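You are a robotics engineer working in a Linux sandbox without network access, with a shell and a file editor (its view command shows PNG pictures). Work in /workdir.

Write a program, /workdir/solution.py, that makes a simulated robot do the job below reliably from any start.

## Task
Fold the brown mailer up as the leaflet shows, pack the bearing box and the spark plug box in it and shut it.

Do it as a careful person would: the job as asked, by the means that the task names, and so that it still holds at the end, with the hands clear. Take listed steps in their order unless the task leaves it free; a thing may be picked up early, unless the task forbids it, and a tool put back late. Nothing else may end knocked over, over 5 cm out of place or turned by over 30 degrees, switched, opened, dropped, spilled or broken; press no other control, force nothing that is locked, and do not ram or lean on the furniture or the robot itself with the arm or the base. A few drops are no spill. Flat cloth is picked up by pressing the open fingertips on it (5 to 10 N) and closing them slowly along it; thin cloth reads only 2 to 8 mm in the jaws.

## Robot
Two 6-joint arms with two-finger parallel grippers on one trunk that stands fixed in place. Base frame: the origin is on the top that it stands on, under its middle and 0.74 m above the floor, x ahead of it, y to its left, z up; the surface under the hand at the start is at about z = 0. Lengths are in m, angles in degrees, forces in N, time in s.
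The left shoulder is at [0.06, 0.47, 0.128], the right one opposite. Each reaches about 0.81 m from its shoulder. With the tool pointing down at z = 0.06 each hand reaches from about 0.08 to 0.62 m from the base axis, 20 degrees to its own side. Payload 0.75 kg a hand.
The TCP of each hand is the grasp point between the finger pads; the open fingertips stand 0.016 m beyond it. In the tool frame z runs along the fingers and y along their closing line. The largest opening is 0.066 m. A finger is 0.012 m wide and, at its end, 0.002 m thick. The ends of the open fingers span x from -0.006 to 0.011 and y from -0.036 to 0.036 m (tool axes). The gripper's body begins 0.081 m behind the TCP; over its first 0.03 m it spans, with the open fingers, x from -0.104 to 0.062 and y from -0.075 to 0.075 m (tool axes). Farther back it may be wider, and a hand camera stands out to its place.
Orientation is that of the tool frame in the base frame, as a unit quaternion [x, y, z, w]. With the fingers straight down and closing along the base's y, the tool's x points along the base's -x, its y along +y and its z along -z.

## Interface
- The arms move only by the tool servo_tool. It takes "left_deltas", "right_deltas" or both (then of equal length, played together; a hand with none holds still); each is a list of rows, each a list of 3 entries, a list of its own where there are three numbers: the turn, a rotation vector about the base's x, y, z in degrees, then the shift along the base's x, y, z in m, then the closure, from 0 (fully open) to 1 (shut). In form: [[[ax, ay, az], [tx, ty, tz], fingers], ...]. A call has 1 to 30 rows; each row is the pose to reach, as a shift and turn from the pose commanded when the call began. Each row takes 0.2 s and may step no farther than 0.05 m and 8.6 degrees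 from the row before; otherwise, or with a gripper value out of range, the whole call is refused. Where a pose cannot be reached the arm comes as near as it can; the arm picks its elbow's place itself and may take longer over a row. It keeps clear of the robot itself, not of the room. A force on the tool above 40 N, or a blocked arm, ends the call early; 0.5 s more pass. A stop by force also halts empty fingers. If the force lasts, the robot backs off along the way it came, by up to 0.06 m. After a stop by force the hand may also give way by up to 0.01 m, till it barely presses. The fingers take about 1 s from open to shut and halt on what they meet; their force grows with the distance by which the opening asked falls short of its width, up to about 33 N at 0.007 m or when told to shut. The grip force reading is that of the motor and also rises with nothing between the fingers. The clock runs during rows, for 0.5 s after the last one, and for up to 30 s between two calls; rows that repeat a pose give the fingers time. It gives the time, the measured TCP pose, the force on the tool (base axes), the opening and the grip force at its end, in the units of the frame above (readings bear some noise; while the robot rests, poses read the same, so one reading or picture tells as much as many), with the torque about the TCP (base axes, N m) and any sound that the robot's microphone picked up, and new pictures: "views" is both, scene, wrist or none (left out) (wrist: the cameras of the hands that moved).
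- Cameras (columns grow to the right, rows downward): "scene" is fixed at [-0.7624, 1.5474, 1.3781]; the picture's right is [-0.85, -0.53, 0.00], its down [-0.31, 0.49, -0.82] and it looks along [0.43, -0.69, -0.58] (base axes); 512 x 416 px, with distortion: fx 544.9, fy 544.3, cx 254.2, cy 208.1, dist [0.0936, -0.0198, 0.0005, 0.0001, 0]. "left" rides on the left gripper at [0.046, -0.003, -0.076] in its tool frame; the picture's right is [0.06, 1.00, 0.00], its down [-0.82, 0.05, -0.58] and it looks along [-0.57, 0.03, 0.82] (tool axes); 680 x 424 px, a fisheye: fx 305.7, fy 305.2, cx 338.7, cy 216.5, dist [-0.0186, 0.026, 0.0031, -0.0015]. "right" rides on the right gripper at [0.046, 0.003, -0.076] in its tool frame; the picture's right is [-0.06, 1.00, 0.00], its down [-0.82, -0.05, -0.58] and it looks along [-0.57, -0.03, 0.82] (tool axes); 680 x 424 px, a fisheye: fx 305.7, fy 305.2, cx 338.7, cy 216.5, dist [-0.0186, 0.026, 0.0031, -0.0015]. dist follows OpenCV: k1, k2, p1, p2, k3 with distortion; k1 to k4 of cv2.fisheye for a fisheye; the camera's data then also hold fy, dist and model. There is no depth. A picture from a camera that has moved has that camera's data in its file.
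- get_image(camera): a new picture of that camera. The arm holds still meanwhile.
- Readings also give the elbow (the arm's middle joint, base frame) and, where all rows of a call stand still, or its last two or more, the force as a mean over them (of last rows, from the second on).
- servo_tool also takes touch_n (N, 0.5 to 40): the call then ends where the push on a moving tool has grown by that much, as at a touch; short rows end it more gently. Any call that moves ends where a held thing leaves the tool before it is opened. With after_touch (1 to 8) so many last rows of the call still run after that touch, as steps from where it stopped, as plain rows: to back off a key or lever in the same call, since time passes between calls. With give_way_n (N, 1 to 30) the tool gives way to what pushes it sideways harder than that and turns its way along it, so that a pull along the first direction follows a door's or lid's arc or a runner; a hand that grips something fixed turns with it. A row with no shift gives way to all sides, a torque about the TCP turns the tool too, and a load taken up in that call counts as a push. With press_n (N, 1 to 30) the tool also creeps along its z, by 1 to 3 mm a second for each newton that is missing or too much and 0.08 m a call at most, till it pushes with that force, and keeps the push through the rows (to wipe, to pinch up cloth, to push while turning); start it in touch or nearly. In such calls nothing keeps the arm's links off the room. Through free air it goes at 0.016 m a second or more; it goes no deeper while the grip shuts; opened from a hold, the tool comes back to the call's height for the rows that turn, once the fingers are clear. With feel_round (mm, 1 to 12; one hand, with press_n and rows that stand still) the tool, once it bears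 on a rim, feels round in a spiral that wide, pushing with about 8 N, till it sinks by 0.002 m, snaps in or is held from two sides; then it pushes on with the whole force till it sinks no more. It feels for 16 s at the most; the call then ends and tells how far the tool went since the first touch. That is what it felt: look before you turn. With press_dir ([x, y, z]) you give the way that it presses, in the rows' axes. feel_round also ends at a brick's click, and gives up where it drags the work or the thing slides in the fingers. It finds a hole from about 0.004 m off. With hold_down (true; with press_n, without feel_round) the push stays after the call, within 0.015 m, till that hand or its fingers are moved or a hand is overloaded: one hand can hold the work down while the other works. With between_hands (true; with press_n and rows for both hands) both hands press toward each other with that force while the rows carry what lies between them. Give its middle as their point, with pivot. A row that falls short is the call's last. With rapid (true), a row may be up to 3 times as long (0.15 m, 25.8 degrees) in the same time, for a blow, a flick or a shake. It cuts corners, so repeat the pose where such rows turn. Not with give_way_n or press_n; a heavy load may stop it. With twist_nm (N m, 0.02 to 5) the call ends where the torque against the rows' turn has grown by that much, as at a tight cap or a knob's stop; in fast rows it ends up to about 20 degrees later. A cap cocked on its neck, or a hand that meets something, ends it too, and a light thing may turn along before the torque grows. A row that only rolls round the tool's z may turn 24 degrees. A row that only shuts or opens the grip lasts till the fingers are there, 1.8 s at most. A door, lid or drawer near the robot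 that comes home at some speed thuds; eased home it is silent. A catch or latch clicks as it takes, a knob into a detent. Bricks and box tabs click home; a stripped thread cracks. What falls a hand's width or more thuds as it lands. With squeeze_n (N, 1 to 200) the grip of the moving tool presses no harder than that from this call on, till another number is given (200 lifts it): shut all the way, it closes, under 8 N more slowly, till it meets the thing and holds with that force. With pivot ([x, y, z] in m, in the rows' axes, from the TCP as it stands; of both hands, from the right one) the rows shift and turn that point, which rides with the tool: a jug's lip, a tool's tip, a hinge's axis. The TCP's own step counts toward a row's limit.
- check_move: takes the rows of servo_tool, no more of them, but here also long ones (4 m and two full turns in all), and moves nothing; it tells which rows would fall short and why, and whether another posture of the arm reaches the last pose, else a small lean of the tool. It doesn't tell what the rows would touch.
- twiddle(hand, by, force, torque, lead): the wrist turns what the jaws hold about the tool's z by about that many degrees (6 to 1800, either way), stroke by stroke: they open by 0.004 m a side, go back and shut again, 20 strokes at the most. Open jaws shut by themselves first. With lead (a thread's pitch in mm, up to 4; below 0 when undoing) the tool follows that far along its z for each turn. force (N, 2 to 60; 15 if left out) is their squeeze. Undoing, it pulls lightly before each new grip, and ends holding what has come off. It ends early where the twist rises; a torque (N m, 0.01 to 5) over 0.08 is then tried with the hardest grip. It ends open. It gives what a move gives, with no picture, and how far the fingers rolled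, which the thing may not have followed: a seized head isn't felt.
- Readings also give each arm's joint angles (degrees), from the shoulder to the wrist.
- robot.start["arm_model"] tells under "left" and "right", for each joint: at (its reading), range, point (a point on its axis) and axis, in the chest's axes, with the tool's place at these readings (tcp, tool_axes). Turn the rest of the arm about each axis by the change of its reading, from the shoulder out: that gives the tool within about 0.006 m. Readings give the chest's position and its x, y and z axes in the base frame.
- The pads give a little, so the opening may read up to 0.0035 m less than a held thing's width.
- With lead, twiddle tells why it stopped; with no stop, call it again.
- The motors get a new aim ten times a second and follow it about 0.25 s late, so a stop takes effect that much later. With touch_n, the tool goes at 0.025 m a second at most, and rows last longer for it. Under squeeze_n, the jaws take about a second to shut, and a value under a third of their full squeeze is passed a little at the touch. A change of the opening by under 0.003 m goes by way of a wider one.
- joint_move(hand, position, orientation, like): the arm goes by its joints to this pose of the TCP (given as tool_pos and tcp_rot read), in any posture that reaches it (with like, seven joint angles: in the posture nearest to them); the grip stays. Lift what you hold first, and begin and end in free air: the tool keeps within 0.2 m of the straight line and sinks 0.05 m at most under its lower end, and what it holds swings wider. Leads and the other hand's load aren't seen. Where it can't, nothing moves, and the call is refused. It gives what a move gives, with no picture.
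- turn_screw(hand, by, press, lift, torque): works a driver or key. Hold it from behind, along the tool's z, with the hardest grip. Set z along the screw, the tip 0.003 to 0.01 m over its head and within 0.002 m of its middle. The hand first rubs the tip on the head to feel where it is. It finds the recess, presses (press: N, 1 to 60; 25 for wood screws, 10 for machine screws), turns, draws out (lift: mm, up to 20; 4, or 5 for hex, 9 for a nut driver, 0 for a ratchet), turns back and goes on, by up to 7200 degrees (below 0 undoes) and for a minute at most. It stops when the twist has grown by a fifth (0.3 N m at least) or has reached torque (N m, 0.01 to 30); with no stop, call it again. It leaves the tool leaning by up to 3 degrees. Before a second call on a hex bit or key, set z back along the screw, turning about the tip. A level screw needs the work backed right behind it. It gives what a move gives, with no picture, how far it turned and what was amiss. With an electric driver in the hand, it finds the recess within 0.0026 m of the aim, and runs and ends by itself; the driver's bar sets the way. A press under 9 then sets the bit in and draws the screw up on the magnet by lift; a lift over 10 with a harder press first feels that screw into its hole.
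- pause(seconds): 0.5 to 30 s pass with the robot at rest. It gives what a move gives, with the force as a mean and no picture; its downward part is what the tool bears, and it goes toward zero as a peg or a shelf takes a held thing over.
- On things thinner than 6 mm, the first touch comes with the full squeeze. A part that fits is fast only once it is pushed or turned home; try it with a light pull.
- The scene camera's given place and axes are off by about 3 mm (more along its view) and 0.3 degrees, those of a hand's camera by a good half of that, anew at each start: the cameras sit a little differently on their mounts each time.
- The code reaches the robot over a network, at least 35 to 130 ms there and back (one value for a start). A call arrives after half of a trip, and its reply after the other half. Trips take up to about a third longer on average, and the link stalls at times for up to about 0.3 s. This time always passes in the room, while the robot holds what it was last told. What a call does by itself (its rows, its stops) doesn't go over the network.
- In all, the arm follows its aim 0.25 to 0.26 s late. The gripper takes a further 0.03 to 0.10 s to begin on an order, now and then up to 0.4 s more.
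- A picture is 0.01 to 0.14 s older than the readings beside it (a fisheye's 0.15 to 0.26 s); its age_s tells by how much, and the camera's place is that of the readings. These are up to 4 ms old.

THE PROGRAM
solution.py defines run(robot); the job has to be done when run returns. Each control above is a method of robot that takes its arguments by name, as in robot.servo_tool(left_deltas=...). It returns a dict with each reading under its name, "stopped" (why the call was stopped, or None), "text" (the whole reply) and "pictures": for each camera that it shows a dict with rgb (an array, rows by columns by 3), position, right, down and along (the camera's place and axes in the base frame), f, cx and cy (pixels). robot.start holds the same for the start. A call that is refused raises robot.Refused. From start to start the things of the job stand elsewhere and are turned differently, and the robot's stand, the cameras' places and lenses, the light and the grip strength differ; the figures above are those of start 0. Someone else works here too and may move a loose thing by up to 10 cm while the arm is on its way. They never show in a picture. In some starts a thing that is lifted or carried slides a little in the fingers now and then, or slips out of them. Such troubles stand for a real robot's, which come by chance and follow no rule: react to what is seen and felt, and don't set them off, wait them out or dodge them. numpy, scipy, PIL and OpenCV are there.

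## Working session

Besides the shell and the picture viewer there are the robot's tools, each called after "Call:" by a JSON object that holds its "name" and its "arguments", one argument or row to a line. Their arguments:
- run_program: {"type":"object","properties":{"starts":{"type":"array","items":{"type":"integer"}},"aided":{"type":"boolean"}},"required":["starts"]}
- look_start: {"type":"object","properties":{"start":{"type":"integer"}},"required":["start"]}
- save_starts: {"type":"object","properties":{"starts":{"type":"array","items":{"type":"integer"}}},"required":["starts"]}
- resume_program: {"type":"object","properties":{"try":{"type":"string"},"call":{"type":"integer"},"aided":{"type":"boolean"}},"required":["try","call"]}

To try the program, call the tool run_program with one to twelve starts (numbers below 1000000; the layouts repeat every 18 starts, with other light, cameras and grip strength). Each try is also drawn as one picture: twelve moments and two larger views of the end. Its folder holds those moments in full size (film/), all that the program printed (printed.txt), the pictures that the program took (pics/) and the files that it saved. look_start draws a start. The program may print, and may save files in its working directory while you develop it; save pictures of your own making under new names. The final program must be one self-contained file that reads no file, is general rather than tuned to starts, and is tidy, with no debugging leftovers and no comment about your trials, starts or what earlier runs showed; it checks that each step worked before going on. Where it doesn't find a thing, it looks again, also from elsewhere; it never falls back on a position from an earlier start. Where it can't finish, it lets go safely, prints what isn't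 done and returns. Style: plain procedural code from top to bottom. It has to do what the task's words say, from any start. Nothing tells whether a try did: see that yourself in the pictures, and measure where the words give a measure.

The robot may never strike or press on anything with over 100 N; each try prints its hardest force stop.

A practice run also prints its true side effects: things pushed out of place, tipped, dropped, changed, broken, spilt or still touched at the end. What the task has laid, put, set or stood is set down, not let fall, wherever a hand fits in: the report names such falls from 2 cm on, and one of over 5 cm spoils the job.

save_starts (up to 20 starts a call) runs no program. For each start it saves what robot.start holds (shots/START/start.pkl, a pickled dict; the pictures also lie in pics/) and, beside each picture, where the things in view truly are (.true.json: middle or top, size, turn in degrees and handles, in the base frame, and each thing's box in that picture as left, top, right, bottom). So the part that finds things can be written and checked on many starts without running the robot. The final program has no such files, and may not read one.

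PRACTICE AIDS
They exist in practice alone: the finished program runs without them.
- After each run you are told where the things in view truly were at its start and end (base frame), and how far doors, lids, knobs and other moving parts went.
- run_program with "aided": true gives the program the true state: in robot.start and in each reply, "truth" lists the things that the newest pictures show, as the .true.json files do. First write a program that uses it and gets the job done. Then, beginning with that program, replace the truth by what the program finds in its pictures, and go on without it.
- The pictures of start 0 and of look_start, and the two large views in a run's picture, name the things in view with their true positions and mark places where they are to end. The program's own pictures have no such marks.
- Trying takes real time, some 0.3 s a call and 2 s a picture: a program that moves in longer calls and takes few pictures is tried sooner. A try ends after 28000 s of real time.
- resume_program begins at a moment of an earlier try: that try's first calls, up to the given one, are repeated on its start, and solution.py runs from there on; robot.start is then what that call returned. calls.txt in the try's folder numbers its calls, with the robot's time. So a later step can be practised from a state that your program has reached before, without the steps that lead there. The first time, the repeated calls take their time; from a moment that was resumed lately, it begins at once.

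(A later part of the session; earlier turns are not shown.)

```bash
cd /workdir; cat src/50_job.py
```

```text
# ---------------------------------------------------------------- moving the blank

SPOTS = [("inner wall", 175, 0), ("inner wall", 205, 0), ("back ear", 118, 85), ("front ear", 118, -85),
         ("lid wing", 108, 180), ("tuck flap", 40, 258), ("front wall", 45, -92)]


def flat_spots():
    """Spots (m) to press on, where card still lies on the bench."""
    frames = panel_frames(S["angles"])
    spots = np.array([apply(frames[flap if flap in frames else f"{hand} {flap}"], (u * SIDE[hand], v, 0))
                      for flap, u, v in SPOTS for hand in HANDS])
    return spots[spots[:, 2] < 8] * (0.001, 0.001, 0)


def facing_away(x, y):
    """The mailer at this place with its lid away from the robot."""
    return frame(turn(-Z * np.pi / 2), (x, y, 0))


def off_by(goal):
    return (np.linalg.norm(apply(goal, MIDDLE) - apply(S["M"], MIDDLE)),
            turn_vector(goal[:3, :3] @ S["M"][:3, :3].T)[2])


def lies_near(goal, reach, degrees):
    distance, angle = off_by(goal)
    return distance < reach and abs(angle) < np.radians(degrees)


def may_press(hand, points):
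    """Whether a hand can press at these points, clear of the mast, its own foot and the other arm."""
    x, y = points[:, 0], -SIDE[hand] * points[:, 1]
    return ((y > np.interp(x, (0.17, 0.22), (0.085, -0.07))) & (-0.02 < x) & (x < 0.33)
            & (np.hypot(x, y) > 0.135) & (np.hypot(x - 0.06, y - 0.47) > 0.235))


def stays_on_card(way, track):
    """For each point of its track, whether a fingertip is still on the blank if it slips ahead by a third of its way."""
    steps = [step @ T[:3, :3] for T, step in zip(way, np.diff(track, axis=0, prepend=track[:1]))]
    slipped = apply(inverse(way[0]), track[0]) + np.cumsum(steps, axis=0) / 3
    return panel_at(1000 * slipped) < len(PANELS)


def slide_blank(goal):
    """One stroke toward goal, with a fingertip of each hand pressed on the blank."""
    distance, angle = off_by(goal)
    steps = [(t, 0) for t in np.linspace(0, 1, int(distance / 0.008) + 2)]
    steps += [(1, t) for t in np.linspace(0, 1, int(abs(angle) / 0.04) + 2)]
    begin, end = apply(S["M"], MIDDLE), apply(goal, MIDDLE)
    way = []
    for shift, swing in steps:
        R = turn(Z * angle * swing * 1.05) @ S["M"][:3, :3]
        way.append(frame(R, begin + (end - begin) * shift * 1.05 - R @ MIDDLE))
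    options = []
    for left, right in permutations(np.array([apply(T, flat_spots()) for T in way]).swapaxes(0, 1), 2):
        fine = may_press("left", left) & may_press("right", right) & (left[:, 1] - right[:, 1] > 0.16)
        fine &= stays_on_card(way, left) & stays_on_card(way, right)
        options.append(([*fine, False].index(False), -abs(np.linalg.norm(left[0] - right[0]) - 0.34), left, right))
    count, _, *tracks = max(options, key=lambda option: option[:2], default=(0, 0))
    if count < 2:
        raise Failed("the blank lies where the hands cannot move it")
    tracks = dict(zip(HANDS, tracks))

    def over(hand, k, height):
        return tip_at(Z * height, pointing(hand, 12, 0, 100), base=frame(goal[:3, :3], tracks[hand][k]))

    def go(rows, height, step, force=0):
        play({hand: fill(hand, [(over(hand, k, height), -Z * force) for k in rows], step) for hand in HANDS})

    play({hand: route(hand, over(hand, 0, 60), 0.0) for hand in HANDS})
    go([0], 11, 0.012)
    go([0], CARD, 0.003, 6)
    go(range(count), CARD, 0.02, 6)
    go([count - 1], 15, 0.004)
    go([count - 1], 60, 0.02)
    S["M"] = way[count - 1]
    look()


def place(x, y):
    goal = facing_away(x, y)
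    for _ in range(12):
        if lies_near(goal, 0.015, 5):
            return
        slide_blank(goal)
    raise Failed("the blank does not come to its place")


def put_back(goal):
    """Should the mailer have been shifted, draw it back by a finished side wall."""
    if not lies_near(goal, 0.022, 6):
        hand = max(filter(locked, HANDS), key=lambda hand: abs(apply(S["M"], X * SIDE[hand] * 0.09)[1]))
        hold_wall(hand)
        pose = S[hand]["goal"]
        move(hand, pose, goal @ inverse(S["M"]) @ pose, step=0.006)
        S["M"] = goal
        release_wall(hand)
        look()


# ---------------------------------------------------------------- front and back walls, ears

def lies_flat(flap, edge):
    return apply(flap_frame(flap, {}), [*edge, 0])[2] < 18


def lay_finger(hand, flap, edge, out, R):
    """Lay a finger beside a flap's edge, lower than that or on the bench. Gives the pose in which it is under the edge."""
    point = apply(flap_frame(flap, {}), [*edge, 0])
    point[2] = max(point[2] - 20, 4)

    def at(beyond, up=0):
        return finger_at(point + out * beyond + Z * up, R, out, 0.064)

    travel(hand, at(20, 66), 0.064)
    move(hand, at(20, 6), step=0.012)
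    settle(hand)
    move(hand, at(14), step=0.005)
    return at(-18)


def prise_lid(edge, out):
    """Push a finger against the flat lid's cut edge and bend the lid up by friction."""
    def at(bend, beyond, across=0, along=0):
        T = panel_frames({"back wall": bend})["back wall"]
        pose = finger_at(apply(T, [*edge, 0] + out * (beyond + 1)), facing(out, 5 - bend / 3, X), out, 0.06)
        return pushing(pose, T[:3, :3] @ (Z * across - out * along))

    travel("right", raised(at(0, 7)[0], 70), 0.06)
    move("right", raised(at(0, 7)[0], 7), step=0.012)
    settle("right")
    move("right", at(0, 7, -2), at(0, 0, -2, 2), at(0, 0, -2, 12), step=0.002)
    move("right", *[at(bend, 0, 2, 12) for bend in (7, 15, 25, 35, 45)], at(45, 0), at(45, 20), step=0.006)


def start_back_wall():
    """Lift the lid by a corner, so that the blank can go farther out without meeting anything."""
    place(0.11, 0.05)
    hold_down("left", (8, 13, CARD), pointing("left", 19, -27, -88), 15)
    edge, out = (98, 216.5), unit([0.33, 0.944, 0])
    R, spot = facing(out, 40, X), np.add(edge, -24 * out[:2])

    def at(wall, lid, force):
        return finger_stop("lid", spot, {"back wall": wall, "lid": lid}, R, out, 0.064, force)

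    if lies_flat("lid", edge):
        prise_lid(edge, out)
    move("right", lay_finger("right", "lid", edge, out, R), step=0.005)
    move("right", *[at(wall, 17, 3) for wall in (0, 15, 30, 45, 60, 70) if wall > S["angles"]["back wall"] - 10], step=0.006)
    wait(5)
    move("right", at(50, 13, 1), at(30, 9, 0), step=0.008)
    step_away("right", out - 0.3 * Z, 40)
    move("right", raised(S["right"]["goal"], 60))
    let_go("left")
    look({"back wall": 30, "lid": 8})


def raise_front_wall():
    """Pressing the back wall down tips the blank like a seesaw, so that a finger gets under the front wall."""
    place(0.21, 0.05)
    edge, R = (-65, -119.5), facing(-Y, 38, X)

    def on_back_wall(change):
        T = flap_frame("back wall", {"back wall": S["angles"]["back wall"] + change})
        return tip_at(apply(T, [27, 105, CARD]), pointing("right", 19, -18, 98), -T[:3, 2])

    def at(wall, force):
        return hook_stop("front wall", edge, -Y, {"front wall": wall}, R, force)

    under = lay_finger("left", "front wall", edge, -Y, R)
    tipped = lies_flat("front wall", edge)
    if tipped:
        travel("right", backed(on_back_wall(14), 70), 0.0)
        move("right", on_back_wall(14), step=0.012)
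        settle("right")
        move("right", *map(on_back_wall, (0, -10, -20)), step=0.004)
    move("left", under, step=0.005)
    if tipped:
        move("right", *map(on_back_wall, (-10, 0, 14)), backed(on_back_wall(14), 30), step=0.005)
    hold_down("right", (-26, 21, CARD), pointing("right", 22, 20, 96))
    move("left", *[at(wall, 8) for wall in (40, 65, 90, 120, 150) if wall > S["angles"]["front wall"]], step=0.005)
    wait(12)
    move("left", at(120, 4), at(90, 0), at(65, 0), step=0.008)
    move("left", backed(S["left"]["goal"], 70))
    let_go("right")
    look({"front wall": 84})


def raise_back_wall():
    place(0.21, 0.07)
    hold_flat_side("right")
    upright, slanted = pointing("left", 20, 28, 86), pointing("left", 12, 32, 86)

    def drag(wall, lid, force, behind=8):
        T = flap_frame("lid", {"back wall": wall, "lid": lid})
        way = upright[:, 2] if upright[:, 2] @ T[:3, 2] < 0 else T[:3, :3] @ unit([0.33, -0.944, 0])
        return pushing(tip_at(apply(T, [-104, 215, 0]) + way * 20 + Y * behind, upright, -Y), -Y * force)

    def on_lid(wall, lid, spot, R, force):
        return push_stop("lid", spot, {"back wall": wall, "lid": lid}, R, force)

    def on_wall(wall, force):
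        return push_stop("back wall", (0, 110), {"back wall": wall}, slanted, force)

    wall, lid = S["angles"]["back wall"], S["angles"]["lid"]
    begin = drag(wall, lid, 0, 20)
    travel("left", backed(begin[0], 50), 0.0)
    move("left", begin, step=0.01)
    move("left", drag(wall + 2, lid + 8, 2), drag(max(wall + 4, 55), 26, 2), on_lid(80, 26, (-85, 190), upright, 2),
         on_lid(95, 18, (-50, 140), slanted, 3), on_wall(105, 5), on_wall(125, 5), on_wall(150, 7), step=0.007)
    wait(12)
    move("left", on_wall(130, 4), on_wall(110, 2), on_wall(90, 0), on_wall(70, 0), step=0.008)
    move("left", backed(S["left"]["goal"], 70))
    step_away("left", [-1, 0, 0.4], 170)
    let_go("right")
    look({"back wall": 86, "lid": 13})


def fold_ear(hand, end):
    place(0.25, 0)
    s, ear, wall = SIDE[hand], f"{hand} {end} ear", end + " wall"
    hold_base(other(hand))
    first, last = np.array(((52, 20, 89), (53, -24, 89)) if end == "back" else ((52, -15, 120), (48, 15, 80)))
    begin, spot = S["angles"][ear], (127 * s, 74 if end == "back" else -74)

    def at(angle, force, off=0):
        R = pointing(hand, *first + (last - first) * np.clip((angle + 7) / 160, 0, 1))
        standing = np.interp(angle - begin, (0, 35), (S["angles"][wall], 85))
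        return push_stop(ear, spot, {ear: angle, wall: standing}, R, force, off)

    travel(hand, backed(at(begin, 0, 14)[0], 70), 0.0)
    move(hand, at(begin, 0, 14), step=0.012)
    move(hand, *[at(angle, 3) for angle in np.linspace(begin + 7, 151, 11)], step=0.006)
    wait(5)
    move(hand, at(130, 1.5), at(110, 0), at(90, 0), at(72, 0), step=0.008)
    move(hand, backed(S[hand]["goal"], 80))
    let_go(other(hand))
    look({ear: 87, wall: 73})


def erect_front_wall(hand):
    """Folding the ears presses a wall outward: stand it up again."""
    hold_base(other(hand))
    poses = [push_stop("front wall", (75 * SIDE[hand], -100), {"front wall": angle}, pointing(hand, 12, -32, -80), 0)[0]
             for angle in np.linspace(min(S["angles"]["front wall"], 75) - 20, 93, 4)]
    travel(hand, backed(poses[0], 70), 0.0)
    move(hand, poses[0], step=0.012)
    move(hand, *poses[1:-1], pushing(poses[-1], Y * 3), step=0.005, rest=15)
    move(hand, *poses[::-1], step=0.008)
    travel(hand, backed(poses[0], 70))
    let_go(other(hand))
    look({"front wall": 86})


def erect_back_wall(hand):
    """Take the lid by its foot to stand the wall up, and lean it back so that its wings are out of the sides' way."""
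    hold_base(other(hand))

    def at(wall, lid):
        return flap_grasp(hand, "lid", (71 * SIDE[hand], 137), {"back wall": wall, "lid": lid}, 68)

    begin = at(S["angles"]["back wall"], S["angles"]["lid"])
    travel(hand, backed(begin, 105), 0.04)
    move(hand, begin, step=0.012)
    settle(hand)
    move(hand, begin, opening=0.001, rest=4)
    move(hand, pushing(at(93, -15), -Y * 4), step=0.003, rest=12)
    move(hand, at(89, -9), step=0.004, opening=0.008)
    move(hand, at(89, -9), opening=0.04, rest=3)
    move(hand, backed(at(89, -9), 105), step=0.015)
    let_go(other(hand))
    look({"back wall": 87, "lid": -6})


# ---------------------------------------------------------------- side walls

def locked(hand):
    return hand + " outer wall" in S["fast"]


def hold_for_side(holder):
    if locked(holder):
        hold_wall(holder)
    else:
        hold_base(holder)


def release_for_side(holder):
    if locked(holder):
        release_wall(holder)
    else:
        let_go(holder)


def raise_side(hand):
    """The other hand takes the front wall and tilts the mailer back, so that a finger gets under the side."""
    s, flap, holder = SIDE[hand], hand + " inner wall", other(hand)
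    edge, R = (227 * s, -30), facing(s * X, 38, -Y, 5)
    if lies_flat(flap, edge) and not locked(holder):
        place(0.25, 0)
    tilt = S["M"] @ hinge(X, Y * 0.0565, np.radians(-16)) @ inverse(S["M"])

    def on_front_wall(angle):
        return flap_grasp(holder, "front wall", (-22 * s, -92), {"front wall": angle}, 165)

    def at(outer, depth, force):
        return hook_stop(flap, edge, s * X, side_angles(hand, outer, 0.13 * outer, 0.13 * outer), R, force, depth)

    begin, upright = on_front_wall(S["angles"]["front wall"]), on_front_wall(90)
    travel(holder, backed(begin, 80), 0.04)
    move(holder, begin, step=0.012)
    settle(holder)
    move(holder, begin, opening=0.0, rest=4)
    under = lay_finger(hand, flap, edge, s * X, R)
    if lies_flat(flap, edge):
        move(holder, upright, tilt @ upright, step=0.005)
    move(hand, under, step=0.005)
    move(holder, upright, pushing(upright, -Z * 10), step=0.004)
    for stop in (at(20, 22, 2), at(35, 24, 3), at(55, 26, 3), at(72, 30, 3), at(88, 34, 3)):
        move(hand, stop, step=0.006)
    wait(4)
    move(hand, at(72, 30, 1), at(55, 24, 0), at(38, 20, 0), step=0.008)
    move(hand, backed(S[hand]["goal"], 50), raised(backed(S[hand]["goal"], 80), 30), step=0.015)
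    release_wall(holder)
    look({**side_angles(hand, 49, 2, 2), "front wall": 84})


def roll_side(hand):
    """With the inner of the open fingers, stand the side up and roll it over the ears."""
    s, flap = SIDE[hand], hand + " inner wall"

    def at(u, z, lean, pitch, force):
        return pushing(finger_at((s * u, -15, z), facing(s * X, lean, Y, pitch), -s * X, 0.04), -s * X * force)

    def on(top, inner, depth, force):
        return finger_stop(flap, (s * (163.2 + depth), -15), side_angles(hand, 90, top, inner),
                           facing(s * X, 15, Y, 12), -s * X, 0.04, force, 1)

    travel(hand, at(200, 120, 0, 0, 0)[0], 0.04)
    move(hand, at(200, 80, 0, 0, 0), at(150, 82, 5, 5, 2), at(105, 85, 12, 10, 3), step=0.008)
    for stop in (on(10, 30, 17, 6), on(20, 35, 17, 12), on(40, 35, 17, 13), on(65, 35, 17, 13), on(92, 35, 17, 13)):
        move(hand, stop, step=0.003)
    wait(3)
    move(hand, on(88, 42, 30, 7), on(88, 50, 38, 6), step=0.003)
    move(hand, (*wall_stop(hand, -15, 25, 12, 0, 15, 0.033, 96), 0.033), step=0.003, rest=2)


def pinch_side(hand):
    """Shut the fingers low on the doubled wall, which draws its inner half upright."""
    def at(z, lean, opening):
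        return (*wall_stop(hand, -15, z, 8, 3, lean, opening, 96), opening)

    move(hand, at(21, 8, 0.034), at(14, 0, 0.034), step=0.003)
    for lean, opening in ((-3, 0.026), (-4, 0.02), (-4, 0.015), (-2, 0.011)):
        move(hand, at(14, lean, opening), step=0.003, rest=2)
    move(hand, wall_stop(hand, -15, 14, 8), opening=0.022, rest=3)


def press_tabs_home(hand):
    """Pinch the doubled wall and push it down till both tabs have clicked into their slots."""
    high, low = wall_stop(hand, -15, 30, 8)[0], wall_stop(hand, -15, 26, 8)[0]
    for opening in (0.008, 0.007, 0.006, 0.007, 0.008):
        move(hand, high, step=0.005)
        move(hand, high, opening=opening, rest=4)
        move(hand, pushing(high, -Z * 10), pushing(low, -Z * 18), step=0.001, rest=3)
        move(hand, where(hand), step=0.004)
        move(hand, S[hand]["goal"], opening=0.022, rest=4)
        if S["clicks"] >= 2:
            break
    move(hand, high, opening=0.045, rest=3)
    move(hand, raised(high, 90), step=0.012)


def lock_side(hand):
    s, holder = SIDE[hand], other(hand)
    bend(hand + " outer wall", 25, raise_side, hand)
    for _ in range(2):                         # leaning walls would put the ears' corners in the way
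        if S["angles"]["front wall"] < 83:
            erect_front_wall(holder)
        if S["angles"]["back wall"] < 83 or S["angles"]["lid"] > 6:
            erect_back_wall(holder)
    hold_for_side(holder)
    S["clicks"] = 0
    roll_side(hand)
    if not locked(holder):
        let_go(holder, 60)
        step_away(holder, [-s, -0.25, 0.1], 110)
        hold_flat_side(holder)
    pinch_side(hand)
    press_tabs_home(hand)
    release_for_side(holder)
    look(side_angles(hand, 90, 82, 97))
    if S["angles"][hand + " outer wall"] > 75:   # it would have sprung back
        S["fast"].update(side_angles(hand, 90, 82, 98), **{f"{hand} {end} ear": 90 for end in ("front", "back")})
        S["angles"].update(S["fast"])


# ---------------------------------------------------------------- the two boxes

def box_grasp(T, pitch=12):
    """The grasp of a box that lies at T, with the camera toward the box's x."""
    return tip_at(Z * 4, facing(Y, 0, X, pitch), base=T)


def in_mailer(T):
    return np.abs(apply(inverse(S["M"]), T[:3, 3])[:2] / (0.09, 0.06)).max() < 1


def from_foot(T):
    """The hand on this side of the bench, and the way from its arm's foot to T."""
    hand = HANDS[int(T[1, 3] < 0)]
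    return hand, (T[:3, 3] - S[hand]["points"][0]) * (1, 1, 0)


def close_on(name, hand, pose, opening):
    move(hand, backed(pose, 28), step=0.015, opening=opening)
    settle(hand)
    move(hand, pose, step=0.005, touch_n=25)
    if miss(hand)[2] > 0.008:
        raise Failed(f"the fingers came down on the {name}")
    move(hand, pose, opening=BOXES[name][1] - 0.008, rest=5)


def holds(name, hand):
    return abs(S[hand]["opening"] - BOXES[name][1] + 0.001) < 0.004


def draw_out(name, T):
    """Beside its arm's foot a hand only fits leaning far back and nearly facing it. Draw a box away from there."""
    hand, away = from_foot(T)
    askew = np.arctan2(away @ T[:3, 1], -away @ T[:3, 0])
    pose = box_grasp(T @ frame(turn(Z * (np.clip(askew, -0.7, 0.7) - askew))), 36)
    shift = frame(p=unit(away) * 0.195 - away)
    travel(hand, backed(pose, 80))
    close_on(name, hand, pose, OPEN_WIDTH)
    move(hand, shift @ pose, step=0.006)
    move(hand, shift @ pose, opening=OPEN_WIDTH, rest=4)
    move(hand, backed(shift @ pose, 70), step=0.012)
    S[name] = shift @ T


def pick_up(name):
    """Grasp a box where it is seen from close by, and give the hand that has it."""
    length, width, _ = BOXES[name]
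    for _ in range(8):
        seen, (hand, away) = S[name], from_foot(S[name])
        camera = S["M"][:3, 1] if in_mailer(seen) else -away
        turns = np.radians(np.arange(0, 360, 90 if length == width else 180))
        T = max((seen @ frame(turn(Z * angle)) for angle in turns), key=lambda T: T[:3, 0] @ camera)
        travel(hand, above(hand, box_grasp(T), 100), OPEN_WIDTH, rest=1)
        look_at_box(name, hand)
        if np.linalg.norm(S[name][:3, 3] - seen[:3, 3]) > 0.0025 or abs(S[name][:3, 0] @ seen[:3, 1]) > 0.05:
            continue
        if np.linalg.norm(away) < 0.173:
            draw_out(name, T)
            continue
        close_on(name, hand, box_grasp(T), min(width + 0.02, OPEN_WIDTH))
        if holds(name, hand):
            return hand
        break
    raise Failed(f"the {name} is not between the fingers")


def set_down(name, hand, pose):
    move(hand, backed(pose, 10), step=0.01, carrying=True)
    move(hand, pose, (pose, -Z * 3), step=0.003, carrying=True)
    move(hand, pose, opening=BOXES[name][1] + 0.01, rest=4)


def carry(name, goal_for, height):
    """Pick a box up, carry it at this height (mm) and set it down where goal_for puts it for the hand that has it."""
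    hand = pick_up(name)
    begin, goal = S[hand]["goal"], goal_for(hand)
    end = box_grasp(goal)
    try:
        move(hand, backed(begin, 16), above(hand, begin, height), step=0.012, carrying=True)
        if in_mailer(goal) and not in_mailer(begin):
            beside = S["M"] @ frame(turn(Z * np.pi / 2), (0.19 * SIDE[hand], -0.03, height / 1000))
            travel(hand, box_grasp(beside), carrying=True)
        travel(hand, backed(end, height), carrying=True)
        set_down(name, hand, end)
    except Failed:
        if holds(name, hand):                  # take it back, lest it fall when the hand lets go
            pose = S[hand]["goal"]
            move(hand, raised(pose, height - 1000 * (pose[2, 3] - begin[2, 3])), step=0.012, carrying=True)
            travel(hand, above(hand, begin, height), carrying=True)
            set_down(name, hand, begin)
        raise
    move(hand, backed(end, 100), step=0.012)
    S[name] = goal
    move(hand, S[hand]["goal"], opening=OPEN_WIDTH, rest=3)
    look_at_box(name, hand, just_put=True)


def out_of_the_way(name):
    x, y, _ = box_corners(name, S[name]).T
    return (np.abs(y) > np.interp(x, (0, 0.08), (0.24, 0.295))).all()


def put_aside(name):
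    def free_spot(hand):
        neighbour = next(S[box][:3, 3] for box in BOXES if box != name)
        spots = [own_side(hand, (0.25, y, 0)) for y in (0.345, 0.45)]
        return frame(turn(Z * np.pi), max(spots, key=lambda spot: min(np.linalg.norm(spot - neighbour), 0.1)))

    carry(name, free_spot, 16)


def packed(name):
    u, v, _ = 1000 * apply(inverse(S["M"]), box_corners(name, S[name])).T
    return np.abs(u).max() < 76 and v.min() > -47 and v.max() < 60


def pack(name):
    def slot(hand):
        there = [apply(inverse(S["M"]), S[box][:3, 3])[0] for box in BOXES if box != name and packed(box)]
        u = (-np.sign(there[0]) if there else SIDE[hand]) * (0.048 - BOXES[name][1] / 2)
        return S["M"] @ frame(turn(Z * np.pi / 2), (u, 0.004, CARD / 1000))

    carry(name, slot, 90)
    look()


# ---------------------------------------------------------------- the lid

def bend_wing(hand):
    """Turn a wing between loosely shut fingers, which spares the lid's own crease."""
    wing, angles = hand + " lid wing", S["angles"]
    hold_wall(other(hand))

    def at(angle):
        lid = np.interp(angle - angles[wing], (0, 30), (angles["lid"], 84 - angles["back wall"]))
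        return flap_grasp(hand, wing, (112 * SIDE[hand], 183), {"lid": lid, wing: angle}, 30)

    begin = at(angles[wing])
    travel(hand, backed(begin, 70), 0.04)
    move(hand, begin, step=0.012)
    settle(hand)
    move(hand, begin, opening=0.004, rest=4)
    move(hand, *[at(angle) for angle in np.linspace(angles[wing], 115, 8)], step=0.01)
    wait(3)
    move(hand, at(95), at(80), at(65), step=0.01, opening=0.012)
    move(hand, at(65), opening=0.03, rest=2)
    move(hand, backed(at(65), 70), step=0.015)
    release_wall(other(hand))
    look({wing: 63, "lid": 10}, spot=(0, 30, 90))


def flatten_wing(hand):
    """Push a half-bent wing on and pinch it against the lid, so that it stays square."""
    s, wing, R = SIDE[hand], hand + " lid wing", pointing(hand, 55, 5, 0)
    hold_wall(other(hand))

    def at(angle, force=3, off=3):
        return finger_stop(wing, (120 * s, 175), {wing: angle}, R, -Y, 0.064, force, off)

    def pinch(angle, spare=4):
        along, gap = 36 * np.cos(np.radians(angle)), 36 * np.sin(np.radians(angle))
        return finger_stop("lid", ((82.1 + along) * s, 172), {}, R, Y, (gap + spare) / 1000, 0, 1)

    begin = S["angles"][wing]
    travel(hand, backed(at(begin, 0, 18)[0], 70), 0.064)
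    move(hand, at(begin, 0, 18), step=0.012)
    move(hand, *[at(angle) for angle in np.linspace(begin, 125, 5)], step=0.006)
    move(hand, *map(pinch, (120, 135, 150, 161)), step=0.003, rest=4)
    wait(5)
    move(hand, pinch(161, 52), step=0.005, rest=3)
    move(hand, backed(S[hand]["goal"], 90), step=0.012)
    release_wall(other(hand))
    look({wing: 95, "lid": 12}, spot=(0, 30, 90))


def hold_rim():
    hold_down("right", (91, -8, 66), pointing("right", 45, 0, 0), opening=0.06)


def bend_tuck():
    angles = S["angles"]
    hold_rim()

    def at(angle):
        lid = np.interp(angle - angles["tuck flap"], (0, 60), (angles["lid"], 87 - angles["back wall"]))
        return flap_grasp("left", "tuck flap", (-20, 247), {"lid": lid, "tuck flap": angle}, 15)

    begin = at(angles["tuck flap"])
    travel("left", backed(begin, 70), 0.04)
    move("left", begin, step=0.012)
    settle("left")
    move("left", begin, opening=0.004, rest=4)
    move("left", *[at(angle) for angle in np.linspace(angles["tuck flap"], 100, 8)], step=0.01)
    wait(5)
    move("left", at(85), at(70), at(55), step=0.01, opening=0.012)
    move("left", at(55), opening=0.03, rest=2)
    move("left", backed(at(55), 60), step=0.015)
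    let_go("right")
    look({"tuck flap": 47, "lid": 11}, spot=(0, 30, 110))


def lid_gap():
    """By how many degrees the lid stands open."""
    return 180 - S["angles"]["back wall"] - S["angles"]["lid"]


def shut():
    return lid_gap() < 6


def shut_lid():
    """One finger keeps the tuck flap bent and leads it behind the front wall; the other then presses the lid down."""
    hold_rim()
    level, gap, tuck = 180 - S["angles"]["back wall"], lid_gap(), S["angles"]["tuck flap"]
    hooked = 100 + np.clip(S["angles"]["back wall"] + S["angles"]["front wall"] - 170, 0, 10)

    def leaning(front):
        return turn(X * np.radians(max(front, -15))) @ pointing("left", 25, 0, 0)

    def on_tuck(gap, tuck, force=3.3, depth=38, slant=45, off=2):
        return finger_stop("tuck flap", (20, 229.2 + depth), {"lid": level - gap, "tuck flap": tuck},
                           leaning(slant - gap), -Y, 0.056, force, off)

    def on_lid(gap, front, force, v=184):
        return finger_stop("lid", (20, v), {"lid": level - gap}, leaning(front), Y, 0.062, force, 2)

    begin = on_tuck(gap, tuck, 0, 44, 55, 18)
    travel("left", raised(begin[0], 28), 0.056)
    move("left", begin, step=0.012)
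    settle("left")
    move("left", on_tuck(gap - 3, tuck + 15, 2, 44, 52), on_tuck(gap - 11, max(80, tuck + 20), 3.3, 42, 48), step=0.004)
    for gap in np.linspace(max(gap - 15, 26), 20, 5):
        move("left", on_tuck(gap, hooked), step=0.005)
    move("left", on_lid(16, 9, 4, 178), on_lid(9, 2, 6), on_lid(0, 0, 8), on_lid(-1, 0, 12), step=0.004)
    wait(3)
    move("left", on_lid(0, 0, 0), step=0.005)
    move("left", backed(S["left"]["goal"], 90), step=0.012)
    let_go("right")
    look({"lid": level, "tuck flap": 84})


# ---------------------------------------------------------------- the job

def carry_out(what, done, step, *arguments):
    """Do a step till it is seen to be done."""
    for _ in range(4):
        if done():
            return
        try:
            if S["fast"]:
                put_back(facing_away(0.247, 0.01))
            step(*arguments)
        except Failed as trouble:
            print(f"{what}: {trouble}")
            withdraw()
            look_again()
    if not done():
        raise Failed("could not " + what)


def bend(flap, least, step, *arguments):
    parent, family = PANELS[flap][0], [flap]
    for name in FLAPS:
        family += [name] * (PANELS[name][0] in family and "ear" not in name and "wing" not in name)
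    S["worked"] = [parent] * (parent != "base") + family
    carry_out(f"fold the {flap}", lambda: S["angles"][flap] >= least, step, *arguments)


def do_job():
    calibrate()
    find_boxes()
    for name in BOXES:
        carry_out(f"move the {name} aside", lambda: out_of_the_way(name), put_aside, name)
    carry_out("turn the blank round", lambda: lies_near(facing_away(0.13, 0.02), 0.07, 14), place, 0.13, 0)
    bend("back wall", 20, start_back_wall)
    bend("front wall", 72, raise_front_wall)
    bend("back wall", 72, raise_back_wall)
    for hand in ("right", "left"):
        for end in ("back", "front"):
            bend(f"{hand} {end} ear", 72, fold_ear, hand, end)
    for hand in ("right", "left"):
        carry_out(f"lock the {hand} side", lambda: locked(hand), lock_side, hand)
    for name in BOXES:
        carry_out(f"pack the {name}", lambda: packed(name), pack, name)
    for hand in ("right", "left"):
        bend(hand + " lid wing", 45, bend_wing, hand)
        bend(hand + " lid wing", 84, flatten_wing, hand)
    bend("tuck flap", 38, bend_tuck)
    carry_out("shut the lid", shut, shut_lid)


def not_done():
    folded = all(map(locked, HANDS))
    done = {"folding the mailer up": folded, **{f"packing the {name}": folded and packed(name) for name in BOXES},
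            "shutting the lid": shut()}
    return [what for what in done if not done[what]]


def run(robot):
    set_up_arms(robot)
    S.update(angles=dict.fromkeys(FLAPS, 0.0), fast={}, worked=[])
    try:
        do_job()
        print("The mailer is folded, packed and shut.")
    except (Failed, robot.Refused) as trouble:
        withdraw()
        print(f"Stopped: {trouble}. Not done: {', '.join(not_done())}.")
```

```bash
cd /workdir; cat src/10_motion.py src/20_mailer.py src/30_sight.py
```

```text
import re
from functools import partial
from itertools import permutations

import numpy as np
import cv2
from scipy.optimize import minimize
from scipy.spatial.transform import Rotation

HANDS = ("left", "right")
JOINTS = [0, 1, 3, 4, 5, 6]                    # the third listed joint is rigid
FRICTION = np.radians([0.1, 0.7, 0.52, 0.2, 0.26, 0.2])      # half width of each joint's dead band
SOFTNESS = np.radians([0.37, 0.33, 0.23, 0.65, 0.65, 0.65])    # how far each joint gives for 1 N m
SAG = 0.35                                     # the share of its weight that an arm leaves to its joints' springs
OPEN_WIDTH = 0.066
TIP = 0.016                                    # fingertips beyond the TCP
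X, Y, Z = np.eye(3)

S = {}                                         # what is known of the robot and the mailer


class Failed(Exception):
    """A step of the job could not be done."""


# ---------------------------------------------------------------- geometry

def unit(v):
    v = np.asarray(v, float)
    return v / np.linalg.norm(v)


def turn(vector):
    return cv2.Rodrigues(np.asarray(vector, float))[0]


def turn_vector(R):
    return Rotation.from_matrix(R).as_rotvec()


def frame(R=np.eye(3), p=(0, 0, 0)):
    T = np.eye(4)
    T[:3, :3], T[:3, 3] = R, p
    return T


def inverse(T):
    return frame(T[:3, :3].T, -T[:3, :3].T @ T[:3, 3])


def apply(T, points):
    return np.asarray(points, float) @ T[:3, :3].T + T[:3, 3]


def hinge(axis, point, angle):
    R = turn(np.asarray(axis) * angle)
    return frame(R, point - R @ point)


def nudge(six):
    return frame(turn(six[:3]), six[3:])


def blend(A, B, t):
    """The pose part of the way from A to B, with the fingertips on a straight line."""
    R = turn(turn_vector(B[:3, :3] @ A[:3, :3].T) * t) @ A[:3, :3]
    tip = (1 - t) * apply(A, Z * TIP) + t * apply(B, Z * TIP)
    return frame(R, tip - R @ Z * TIP)


# ---------------------------------------------------------------- the arms

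def forward(arm, q):
    """The tool's pose at joint angles q, and the joints' points and axes."""
    T, points, axes = np.eye(4), [], []
    for axis, point, angle in zip(arm["axes"], arm["points"], q - arm["at"]):
        points.append(apply(T, point))
        axes.append(T[:3, :3] @ axis)
        T = T @ hinge(axis, point, angle)
    return T @ arm["tool"], np.array(points), np.array(axes)


def jacobian(T, points, axes):
    return np.vstack([np.cross(axes, T[:3, 3] - points).T, axes.T])


def weight_torques(T, points, axes):
    torques = np.zeros(6)
    for mass, place, count in ((0.8, 0.33 * points[1] + 0.67 * points[2], 2),
                               (0.75, 0.45 * points[2] + 0.55 * points[4], 3), (0.8, apply(T, -0.11 * Z), 6)):
        torques[:count] += (np.cross(axes, place - points) @ Z)[:count] * -9.81 * mass
    return torques


def solve_joints(arm, goal, q, calm=0.0):
    """Joint angles near q for the pose goal, and by how much (m) they miss it.
    With calm, the tool leans a little off rather than spin the forearm where the wrist is straight."""
    weight, begin = np.array([1, 1, 1, 0.1, 0.1, 0.1]), q
    stay = np.diag([0, 0, 0, calm, 0, 0]) ** 2
    tip = frame(p=Z * TIP)
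    for _ in range(40):
        T, points, axes = forward(arm, q)
        T = T @ tip
        error = np.r_[(goal @ tip)[:3, 3] - T[:3, 3], turn_vector(goal[:3, :3] @ T[:3, :3].T)] * weight
        J = jacobian(T, points, axes) * weight[:, None]
        step = np.linalg.solve(J.T @ J + stay + 1e-6 * np.eye(6), J.T @ error + stay @ (begin - q))
        if np.abs(step).max() < 2e-5:
            break
        q = np.clip(q + step * min(1, 0.3 / np.abs(step).max()), *arm["limits"])
    return q, max(np.linalg.norm(error[:3]), np.linalg.norm(error[3:]) / 4)


def read_pose(reply, hand):
    return frame(Rotation.from_quat(reply[hand + "_tcp_rot"]).as_matrix(), reply[hand + "_tool_pos"])


def camera_pose(picture):
    axes = np.column_stack([picture["right"], picture["down"], picture["along"]])
    return frame(Rotation.from_matrix(axes).as_matrix(), picture["position"])


def note_reading(reply):
    """Keep each arm's joint angles, and in free air the aim that they lag behind, which the force tells."""
    S["clicks"] = S.get("clicks", 0) + str(reply.get("heard")).count("click")
    S["reply"] = reply
    for hand in HANDS:
        arm = S[hand]
        q = np.radians(reply[hand + "_joint angles"])[JOINTS]
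        arm["q"] = q = (q + solve_joints(arm, read_pose(reply, hand), q)[0]) / 2
        T, points, axes = forward(arm, q)
        torques = np.cross(axes, points[4] - points) @ reply[hand + "_contact_force"]
        torques[3:] = axes[3:] @ reply[hand + "_wrist_torque"]
        if not arm["touching"] and (np.abs(SOFTNESS * torques)[1:3] < 1.6 * FRICTION[1:3]).all():
            arm["readings"] += 1
            seen = q - SOFTNESS * (torques + SAG * weight_torques(T, points, axes))
            arm["aim"] = arm["aim"] + (seen - arm["aim"]) / min(arm["readings"], 7)
        arm["opening"] = reply[hand + "_opening"]


def set_up_arms(robot):
    S["robot"] = robot
    chest = np.array(robot.start["chest position"])
    for hand in HANDS:
        model = robot.start["arm_model"][hand]
        tool = Rotation.from_matrix(np.array(model["tool_axes"]).T).as_matrix()
        limits = np.radians(model["range"])[JOINTS]
        limits[1, 0] = np.radians(-30)          # farther back the elbow may meet a wall
        picture = robot.start["pictures"][hand]
        S[hand] = dict(mount=inverse(read_pose(robot.start, hand)) @ camera_pose(picture),
                       at=np.radians(model["at"])[JOINTS], points=np.array(model["point"])[JOINTS] + chest,
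                       axes=np.array([unit(model["axis"][j]) for j in JOINTS]),
                       tool=frame(tool, model["tcp"] + chest), limits=(limits[:, 0] + 0.02, limits[:, 1] - 0.02),
                       offset=np.zeros(6), asked=OPEN_WIDTH, touching=False, readings=0, aim=np.radians(model["at"])[JOINTS])
    note_reading(robot.start)
    for hand in HANDS:
        start_afresh(hand)


def where(hand):
    """The tool's true pose: the read joint angles with their calibrated offsets."""
    arm = S[hand]
    return forward(arm, arm["q"] + arm["offset"])[0]


def start_afresh(hand):
    S[hand].update(goal=where(hand), force=np.zeros(3), wanted=S[hand]["q"], sprung=np.zeros(6))


def plan_rows(hand, path):
    """Joint aims that bring the fingertips along a path, each with the number of the point that it serves.
    The aims lead by the joints' dead bands and by as much as the joints give under the force."""
    arm = S[hand]
    q, sprung, lead, aims = arm["wanted"], arm["sprung"], np.zeros(6), []
    for pose, force, _ in path:
        before = q + sprung
        true_q, short = solve_joints(arm, pose, q + arm["offset"], calm=0.015)
        if short > 0.004:
            raise Failed(f"the {hand} hand cannot reach {pose[:3, 3].round(3)}")
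        T, points, axes = forward(arm, true_q)
        sag = SOFTNESS * SAG * weight_torques(T, points, axes)
        q, sprung = true_q - arm["offset"], SOFTNESS * (np.cross(axes, apply(pose, Z * TIP) - points) @ force)
        pace = np.clip((q + sprung - before) / 0.0012, -1, 1)
        lead += np.abs(pace) * (np.sign(pace) * FRICTION - lead)
        aims.append(q + sprung - sag + lead)
    rows = [(arm["aim"], 0)]
    for number, aim in enumerate(aims + [aims[-1], aims[-1] - lead]):
        step = inverse(forward(arm, rows[-1][0])[0]) @ forward(arm, aim)[0]
        count = int(max(np.linalg.norm(step[:3, 3]) / 0.046, np.linalg.norm(turn_vector(step[:3, :3])) / 0.142)) + 1
        rows += [(between, min(number, len(path) - 1)) for between in np.linspace(rows[-1][0], aim, count + 1)[1:]]
    return rows[1:], dict(goal=pose, force=force, wanted=q, sprung=sprung)


def deltas_for(hand, path, rows):
    """The rows of one call, as servo_tool takes them. The fingers are only told of changes that they follow directly."""
    arm, deltas = S[hand], []
    begin = forward(arm, arm["aim"])[0]
    for arm["aim"], number in rows:
        if abs(path[number][2] - arm["asked"]) > 0.0032 or number == len(path) - 1:
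            arm["asked"] = path[number][2]
        T = forward(arm, arm["aim"])[0]
        deltas.append([np.degrees(turn_vector(T[:3, :3] @ begin[:3, :3].T)).tolist(), (T[:3, 3] - begin[:3, 3]).tolist(),
                       float(np.clip(1 - arm["asked"] / OPEN_WIDTH, 0, 1))])
    return deltas


def take_up_again(moved):
    """A stop makes both arms slack. Start from where they are, and let a hand that held the work press again."""
    holds = {hand: (S[hand]["goal"], S[hand]["force"]) for hand in HANDS if hand not in moved and S[hand]["force"].any()}
    for hand in HANDS:
        S[hand].update(aim=S[hand]["q"], readings=0)
        start_afresh(hand)
    for hand, hold in holds.items():
        move(hand, hold)


def play(paths, carrying=False, rest=0, **options):
    """Play the path of each hand in paths, one row for each of its points.
    Card that slides out from between the fingers stops a call; unless a thing is carried, the path goes on."""
    plans = {hand: plan_rows(hand, path) for hand, path in paths.items()}
    count = max(len(rows) for rows, _ in plans.values()) + rest
    padded = {hand: rows + rows[-1:] * (count - len(rows)) for hand, (rows, _) in plans.items()}
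    for part in np.array_split(np.arange(count), int(np.ceil(count / 30))):
        deltas = {hand + "_deltas": deltas_for(hand, paths[hand], [padded[hand][k] for k in part]) for hand in paths}
        for hand, path in paths.items():
            S[hand]["touching"] = carrying or path[padded[hand][part[-1]][1]][1].any()
        try:
            reply = S["robot"].servo_tool(**deltas, **{"views": "none", **options})
        except S["robot"].Refused as refusal:
            take_up_again(paths)
            raise Failed(str(refusal))
        note_reading(reply)
        trouble = reply["stopped"] or next((f"{key}: {reply[key]}" for key in reply if "out of reach" in key), None)
        if trouble:
            take_up_again(paths)
            if "left the tool" not in trouble or carrying:
                raise Failed(trouble)
            row = min(part[0] + int([*re.findall(r"row (\d+)", trouble), len(part)][0]), count - 1)
            remains = {hand: fill(hand, path[padded[hand][row][1]:], 0.025) for hand, path in paths.items()}
            return play(remains, rest=rest, **options)
    for hand, (_, end) in plans.items():
        S[hand].update(end)


def fill(hand, stops, step, opening=None):
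    """A path through stops, spaced by about step (m) or a matching turn.
    A stop is a pose, with the force that the fingertips exert there and the opening if these are given."""
    last, path = (S[hand]["goal"], S[hand]["force"], S[hand]["asked"] if opening is None else opening), []
    for stop in stops:
        stop = stop if isinstance(stop, tuple) else (stop, np.zeros(3))
        stop = (*stop, last[2])[:3]
        shift = np.linalg.norm(apply(stop[0], Z * TIP) - apply(last[0], Z * TIP))
        angle = np.degrees(np.linalg.norm(turn_vector(stop[0][:3, :3] @ last[0][:3, :3].T)))
        count = int(max(shift / step, angle / min(7.5, 2 + 300 * step), np.linalg.norm(stop[1] - last[1]) / 3) + 0.999) or 1
        path += [(blend(last[0], stop[0], t), last[1] * (1 - t) + stop[1] * t, last[2] * (1 - t) + stop[2] * t)
                 for t in np.arange(1, count + 1) / count]
        last = stop
    return path


def move(hand, *stops, step=0.025, opening=None, **options):
    play({hand: fill(hand, stops, step, opening)}, **options)


def posture(hand, pose):
    """The true joint angles for a pose with the elbow and the wrist bent the usual way."""
    arm = S[hand]
    bearing = (pose[:3, 3] - arm["points"][0])[:2]
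    home = (arm["tool"][:3, 3] - arm["points"][0])[:2]
    swing = (np.arctan2(*bearing[::-1]) - np.arctan2(*home[::-1])) * arm["axes"][0][2] + arm["at"][0]
    found = [solve_joints(arm, pose, np.array([swing, 0.3, 1.9, 0, 0.8, roll])) for roll in (0, -2.1, 2.1)]
    return min(found, key=lambda option: option[1] + 0.002 * (option[0][4] < 0) + 1e-4 * abs(option[0][3]))


def route(hand, pose, opening=None):
    """A path to a pose through free air, on which every joint turns evenly."""
    arm = S[hand]
    begin, (end, short) = arm["wanted"] + arm["offset"], posture(hand, pose)
    if short > 0.002:
        raise Failed(f"the {hand} hand cannot reach {pose[:3, 3].round(3)}")
    ways = np.linspace(begin, end, int(np.abs((end - begin) / (0.07, 0.07, 0.07, 0.09, 0.09, 0.11)).max()) + 2)
    return fill(hand, [forward(arm, q)[0] for q in ways[1:]], 0.04, opening)


def travel(hand, pose, opening=None, **options):
    play({hand: route(hand, pose, opening)}, **options)


def wait(seconds):
    note_reading(S["robot"].pause(seconds=seconds))


def miss(hand):
    """Where the fingertips are, from where they should be."""
    return apply(where(hand), Z * TIP) - apply(S[hand]["goal"], Z * TIP)


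def settle(hand, **options):
    for _ in range(2):
        if np.linalg.norm(miss(hand)) < 0.0015:
            break
        S[hand]["wanted"] = S[hand]["q"]
        move(hand, S[hand]["goal"], **options)


def tool_pose(point, along, camera_side, grasp=(0, 0, TIP)):
    """The tool pointing along, its camera toward camera_side, and its point grasp at point."""
    z = unit(along)
    x = unit(camera_side - z * np.dot(camera_side, z))
    R = np.column_stack([x, np.cross(z, x), z])
    return frame(R, point - R @ grasp)


# ---------------------------------------------------------------- the mailer's shape
# Mailer frame (mm): origin under the middle of the base, u (x) to its right, v (y) toward the lid.

CARD = 3.0
MIDDLE = np.array([0, 0.04, 0])                # of the flat blank, in m
SIDE = {"left": -1, "right": 1}


def mirrored(half):
    return half + [(-u, v) for u, v in half[::-1] if u]


def list_panels():
    """name: (parent, a point on the crease, the way out from the crease, outline when flat)."""
    panels = {
        "base": (None, (0, 0), (1, 0), mirrored([(93.3, -56.5), (93.3, 56.5)])),
        "front wall": ("base", (0, -56.5), (0, -1),
                       mirrored([(0, -109.5), (7, -112.5), (10, -119.5), (90, -119.5), (90, -56.5)])),
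        "back wall": ("base", (0, 56.5), (0, 1), mirrored([(90, 56.5), (90, 119.6)])),
        "lid": ("back wall", (0, 119.6), (0, 1), mirrored([(82.1, 119.6), (82.1, 229.2)])),
        "tuck flap": ("lid", (0, 229.2), (0, 1),
                      mirrored([(77.5, 229.2), (77.5, 266), (75, 276), (68, 283), (58, 285.8)]))}
    ear = [(90, 59.5), (142.5, 60), (142.5, 101), (115.5, 116), (90, 117.5)]
    wing = [(82.1, 121), (86, 121), (95, 124), (108, 133), (122, 149), (136.5, 171), (136.5, 203), (82.1, 222)]
    inner = [(163.2, 54), (224.5, 51), (224.5, 41), (227, 39), (227, 21), (224.5, 19)]
    for side, s in SIDE.items():
        for name, parent, crease, outline in (
                ("front ear", "front wall", 90, [(u, -v) for u, v in ear]),
                ("back ear", "back wall", 90, ear),
                ("lid wing", "lid", 82.1, wing),
                ("outer wall", "base", 93.3, [(93.3, -58), (156.3, -58), (156.3, 58), (93.3, 58)]),
                ("wall top", side + " outer wall", 156.3, [(156.3, -55), (163.2, -54), (163.2, 54), (156.3, 55)]),
                ("inner wall", side + " wall top", 163.2, [(u, -v) for u, v in inner] + inner[::-1])):
            panels[side + " " + name] = (parent, (s * crease, 0), (s, 0), [(s * u, v) for u, v in outline][::s])
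    return panels


PANELS = list_panels()


def panel_frames(angles):
    """For each panel, the move (mm) from its place in the flat blank to its place at these angles (degrees)."""
    frames = {}
    for name, (parent, point, out, _) in PANELS.items():
        axis = np.array([out[1], -out[0], 0.0])
        bend = hinge(axis, np.array([*point, CARD / 2]), np.radians(angles.get(name, 0)))
        frames[name] = frames[parent] @ bend if parent else np.eye(4)
    return frames


# ---------------------------------------------------------------- pictures

FINGER_OUTLINE = np.array([(10.6, 46, 1), (9.1, 33, 16), (-1.2, 33, 16), (-7.4, 34.9, 1)]) / 1000    # an open fingertip
BENCH_COLOUR = np.array([0.85, 1.0, 0.95])     # its red, green and blue in white light


def project(picture, pose, points):
    """The pixels at which a hand's camera with this pose sees points."""
    x, y, z = np.moveaxis((points - pose[:3, 3]) @ pose[:3, :3], -1, 0)
    side = np.hypot(x, y) + 1e-12
    angle = np.minimum(np.arctan2(side, z), 1.6)
    scale = angle * np.polyval([*picture["dist"][::-1], 1], angle ** 2) / side
    return np.stack([picture["f"] * x * scale + picture["cx"], picture["fy"] * y * scale + picture["cy"]], axis=-1)


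def blurred(image, width):
    return cv2.GaussianBlur(np.float32(image), (0, 0), width)


def balance_for(rgb):
    """The gains that take a camera's colour cast out of its pictures and make the green bench as bright as 100."""
    pixels = blurred(rgb, 2).reshape(-1, 3) + 4
    pixels = pixels[(pixels[:, 1] > 50) & (pixels[:, 1] > 0.92 * pixels[:, 2])]
    red = pixels[:, 0] / pixels[:, 1]
    return 100 * BENCH_COLOUR / np.median(pixels[red < np.percentile(red, 3) * 1.06], axis=0)


def sort_pixels(picture):
    """Add to a picture its colours, and for each pixel a vote: 1 for card, 0 where the robot or a box is in the way, else -1."""
    colours = (blurred(picture["rgb"], 0.8) + 4) * np.float32(S[picture["camera"]]["balance"])
    red, green, blue = np.moveaxis(np.log(blurred(colours, 0.8)), -1, 0)
    red, yellow, light = red - green, green - blue, np.log(colours.mean(axis=2))
    card = (red + 0.5 * yellow > 0.15) & (red > 0.06 + 0.12 * yellow) & (red < yellow + 0.12) & (yellow < 0.65)
    hidden = np.uint8((light < np.log(68)) & (red > -0.1) & ~card)
    hidden = cv2.morphologyEx(cv2.medianBlur(hidden, 5), cv2.MORPH_OPEN, np.ones((5, 5)))
    ring = 0.052 * np.array([(np.cos(a), np.sin(a), 0) for a in np.arange(12) * np.pi / 6])
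    for z in np.arange(0, 0.3, 0.03):          # the mast
        outline = project(picture, picture["pose"], np.vstack([ring + Z * z, ring + Z * (z + 0.03)]))
        cv2.fillConvexPoly(hidden, cv2.convexHull(np.int32(outline)), 1)
    for name in BOXES.keys() & S.keys():
        cv2.fillConvexPoly(hidden, np.int32(box_outline(name, S[name], picture, 0.005)), 1)
    picture.update(colours=colours, light=light, red=colours[..., 0] - colours[..., 1],
                   votes=np.float32(np.where(card, 1, np.where(hidden, 0, -1))))
    return picture


def sample(image, pixels):
    return cv2.remap(image, np.float32(pixels), None, cv2.INTER_LINEAR)


def normals_of(pixels, ahead):
    along = ahead - pixels
    return along[:, ::-1] * (1, -1) / (np.linalg.norm(along, axis=1, keepdims=True) + 1e-9)


def across(image, pixels, normals, steps):
    """For each pixel, a row of the image's values along its normal."""
    return sample(image, pixels[:, None] + normals[:, None] * np.asarray(steps)[:, None])


def peaks(strength, steps):
    """For each row of strength, the step at which it peaks and the peak's height."""
    height = strength.max(axis=1)
    near = np.abs(np.arange(len(steps)) - strength.argmax(axis=1)[:, None]) < 5
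    weight = near * np.maximum(strength - 0.5 * height[:, None], 0) + 1e-12
    return weight @ steps / weight.sum(axis=1), height


def fit(misses, begin, likely, spread, tolerance, rounds=3):
    """The values near begin that make misses(values) small, with little regard for those beyond the tolerance.
    spread tells how far each may well lie from its likely value."""
    values, steps = np.array(begin, float), np.diag(spread)[spread > 0]
    first = misses(values)
    J = np.array([misses(values + 1e-3 * step) - first for step in steps]) / 1e-3
    for k in range(rounds):
        miss_now = misses(values) if k else first
        weighted = J / (1 + (miss_now / tolerance) ** 2)
        off = (values - likely)[spread > 0] / spread[spread > 0]
        values -= np.linalg.solve(weighted @ J.T + np.eye(len(J)), weighted @ miss_now + off) @ steps
    return values


def fit_mount(hand, pictures):
    """Correct the place of a hand's camera by where it sees the fingertips, which are dark in every picture."""
    brightest = blurred(np.max([picture["rgb"].mean(axis=2) for picture in pictures], axis=0), 0.7)
    outlines = (FINGER_OUTLINE, FINGER_OUTLINE[::-1] * (1, -1, 1))
    points, ahead = (np.concatenate([np.linspace(a + (b - a) * begin, a + (b - a) * (begin + 0.6), 10)
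                                     for outline in outlines for a, b in zip(outline, outline[1:])]) for begin in (0.2, 0.21))
    shift = np.zeros(3)

    def seen(shift, points):
        return project(pictures[0], frame(p=shift) @ S[hand]["mount"], points)

    for reach in (16, 8, 3):
        pixels, steps = seen(shift, points), np.arange(-reach, reach + 0.1, 0.5)
        normals = normals_of(pixels, seen(shift, ahead))
        inside, outside = (across(brightest, pixels, normals, steps + side) for side in (1, -1))
        found = pixels + normals * peaks(outside - inside, steps)[0][:, None]
        shift = fit(lambda shift: ((seen(shift, points) - found) * normals).sum(axis=1), shift, 0, np.full(3, 0.003), reach / 4)
    S[hand]["mount"] = frame(p=shift) @ S[hand]["mount"]
```

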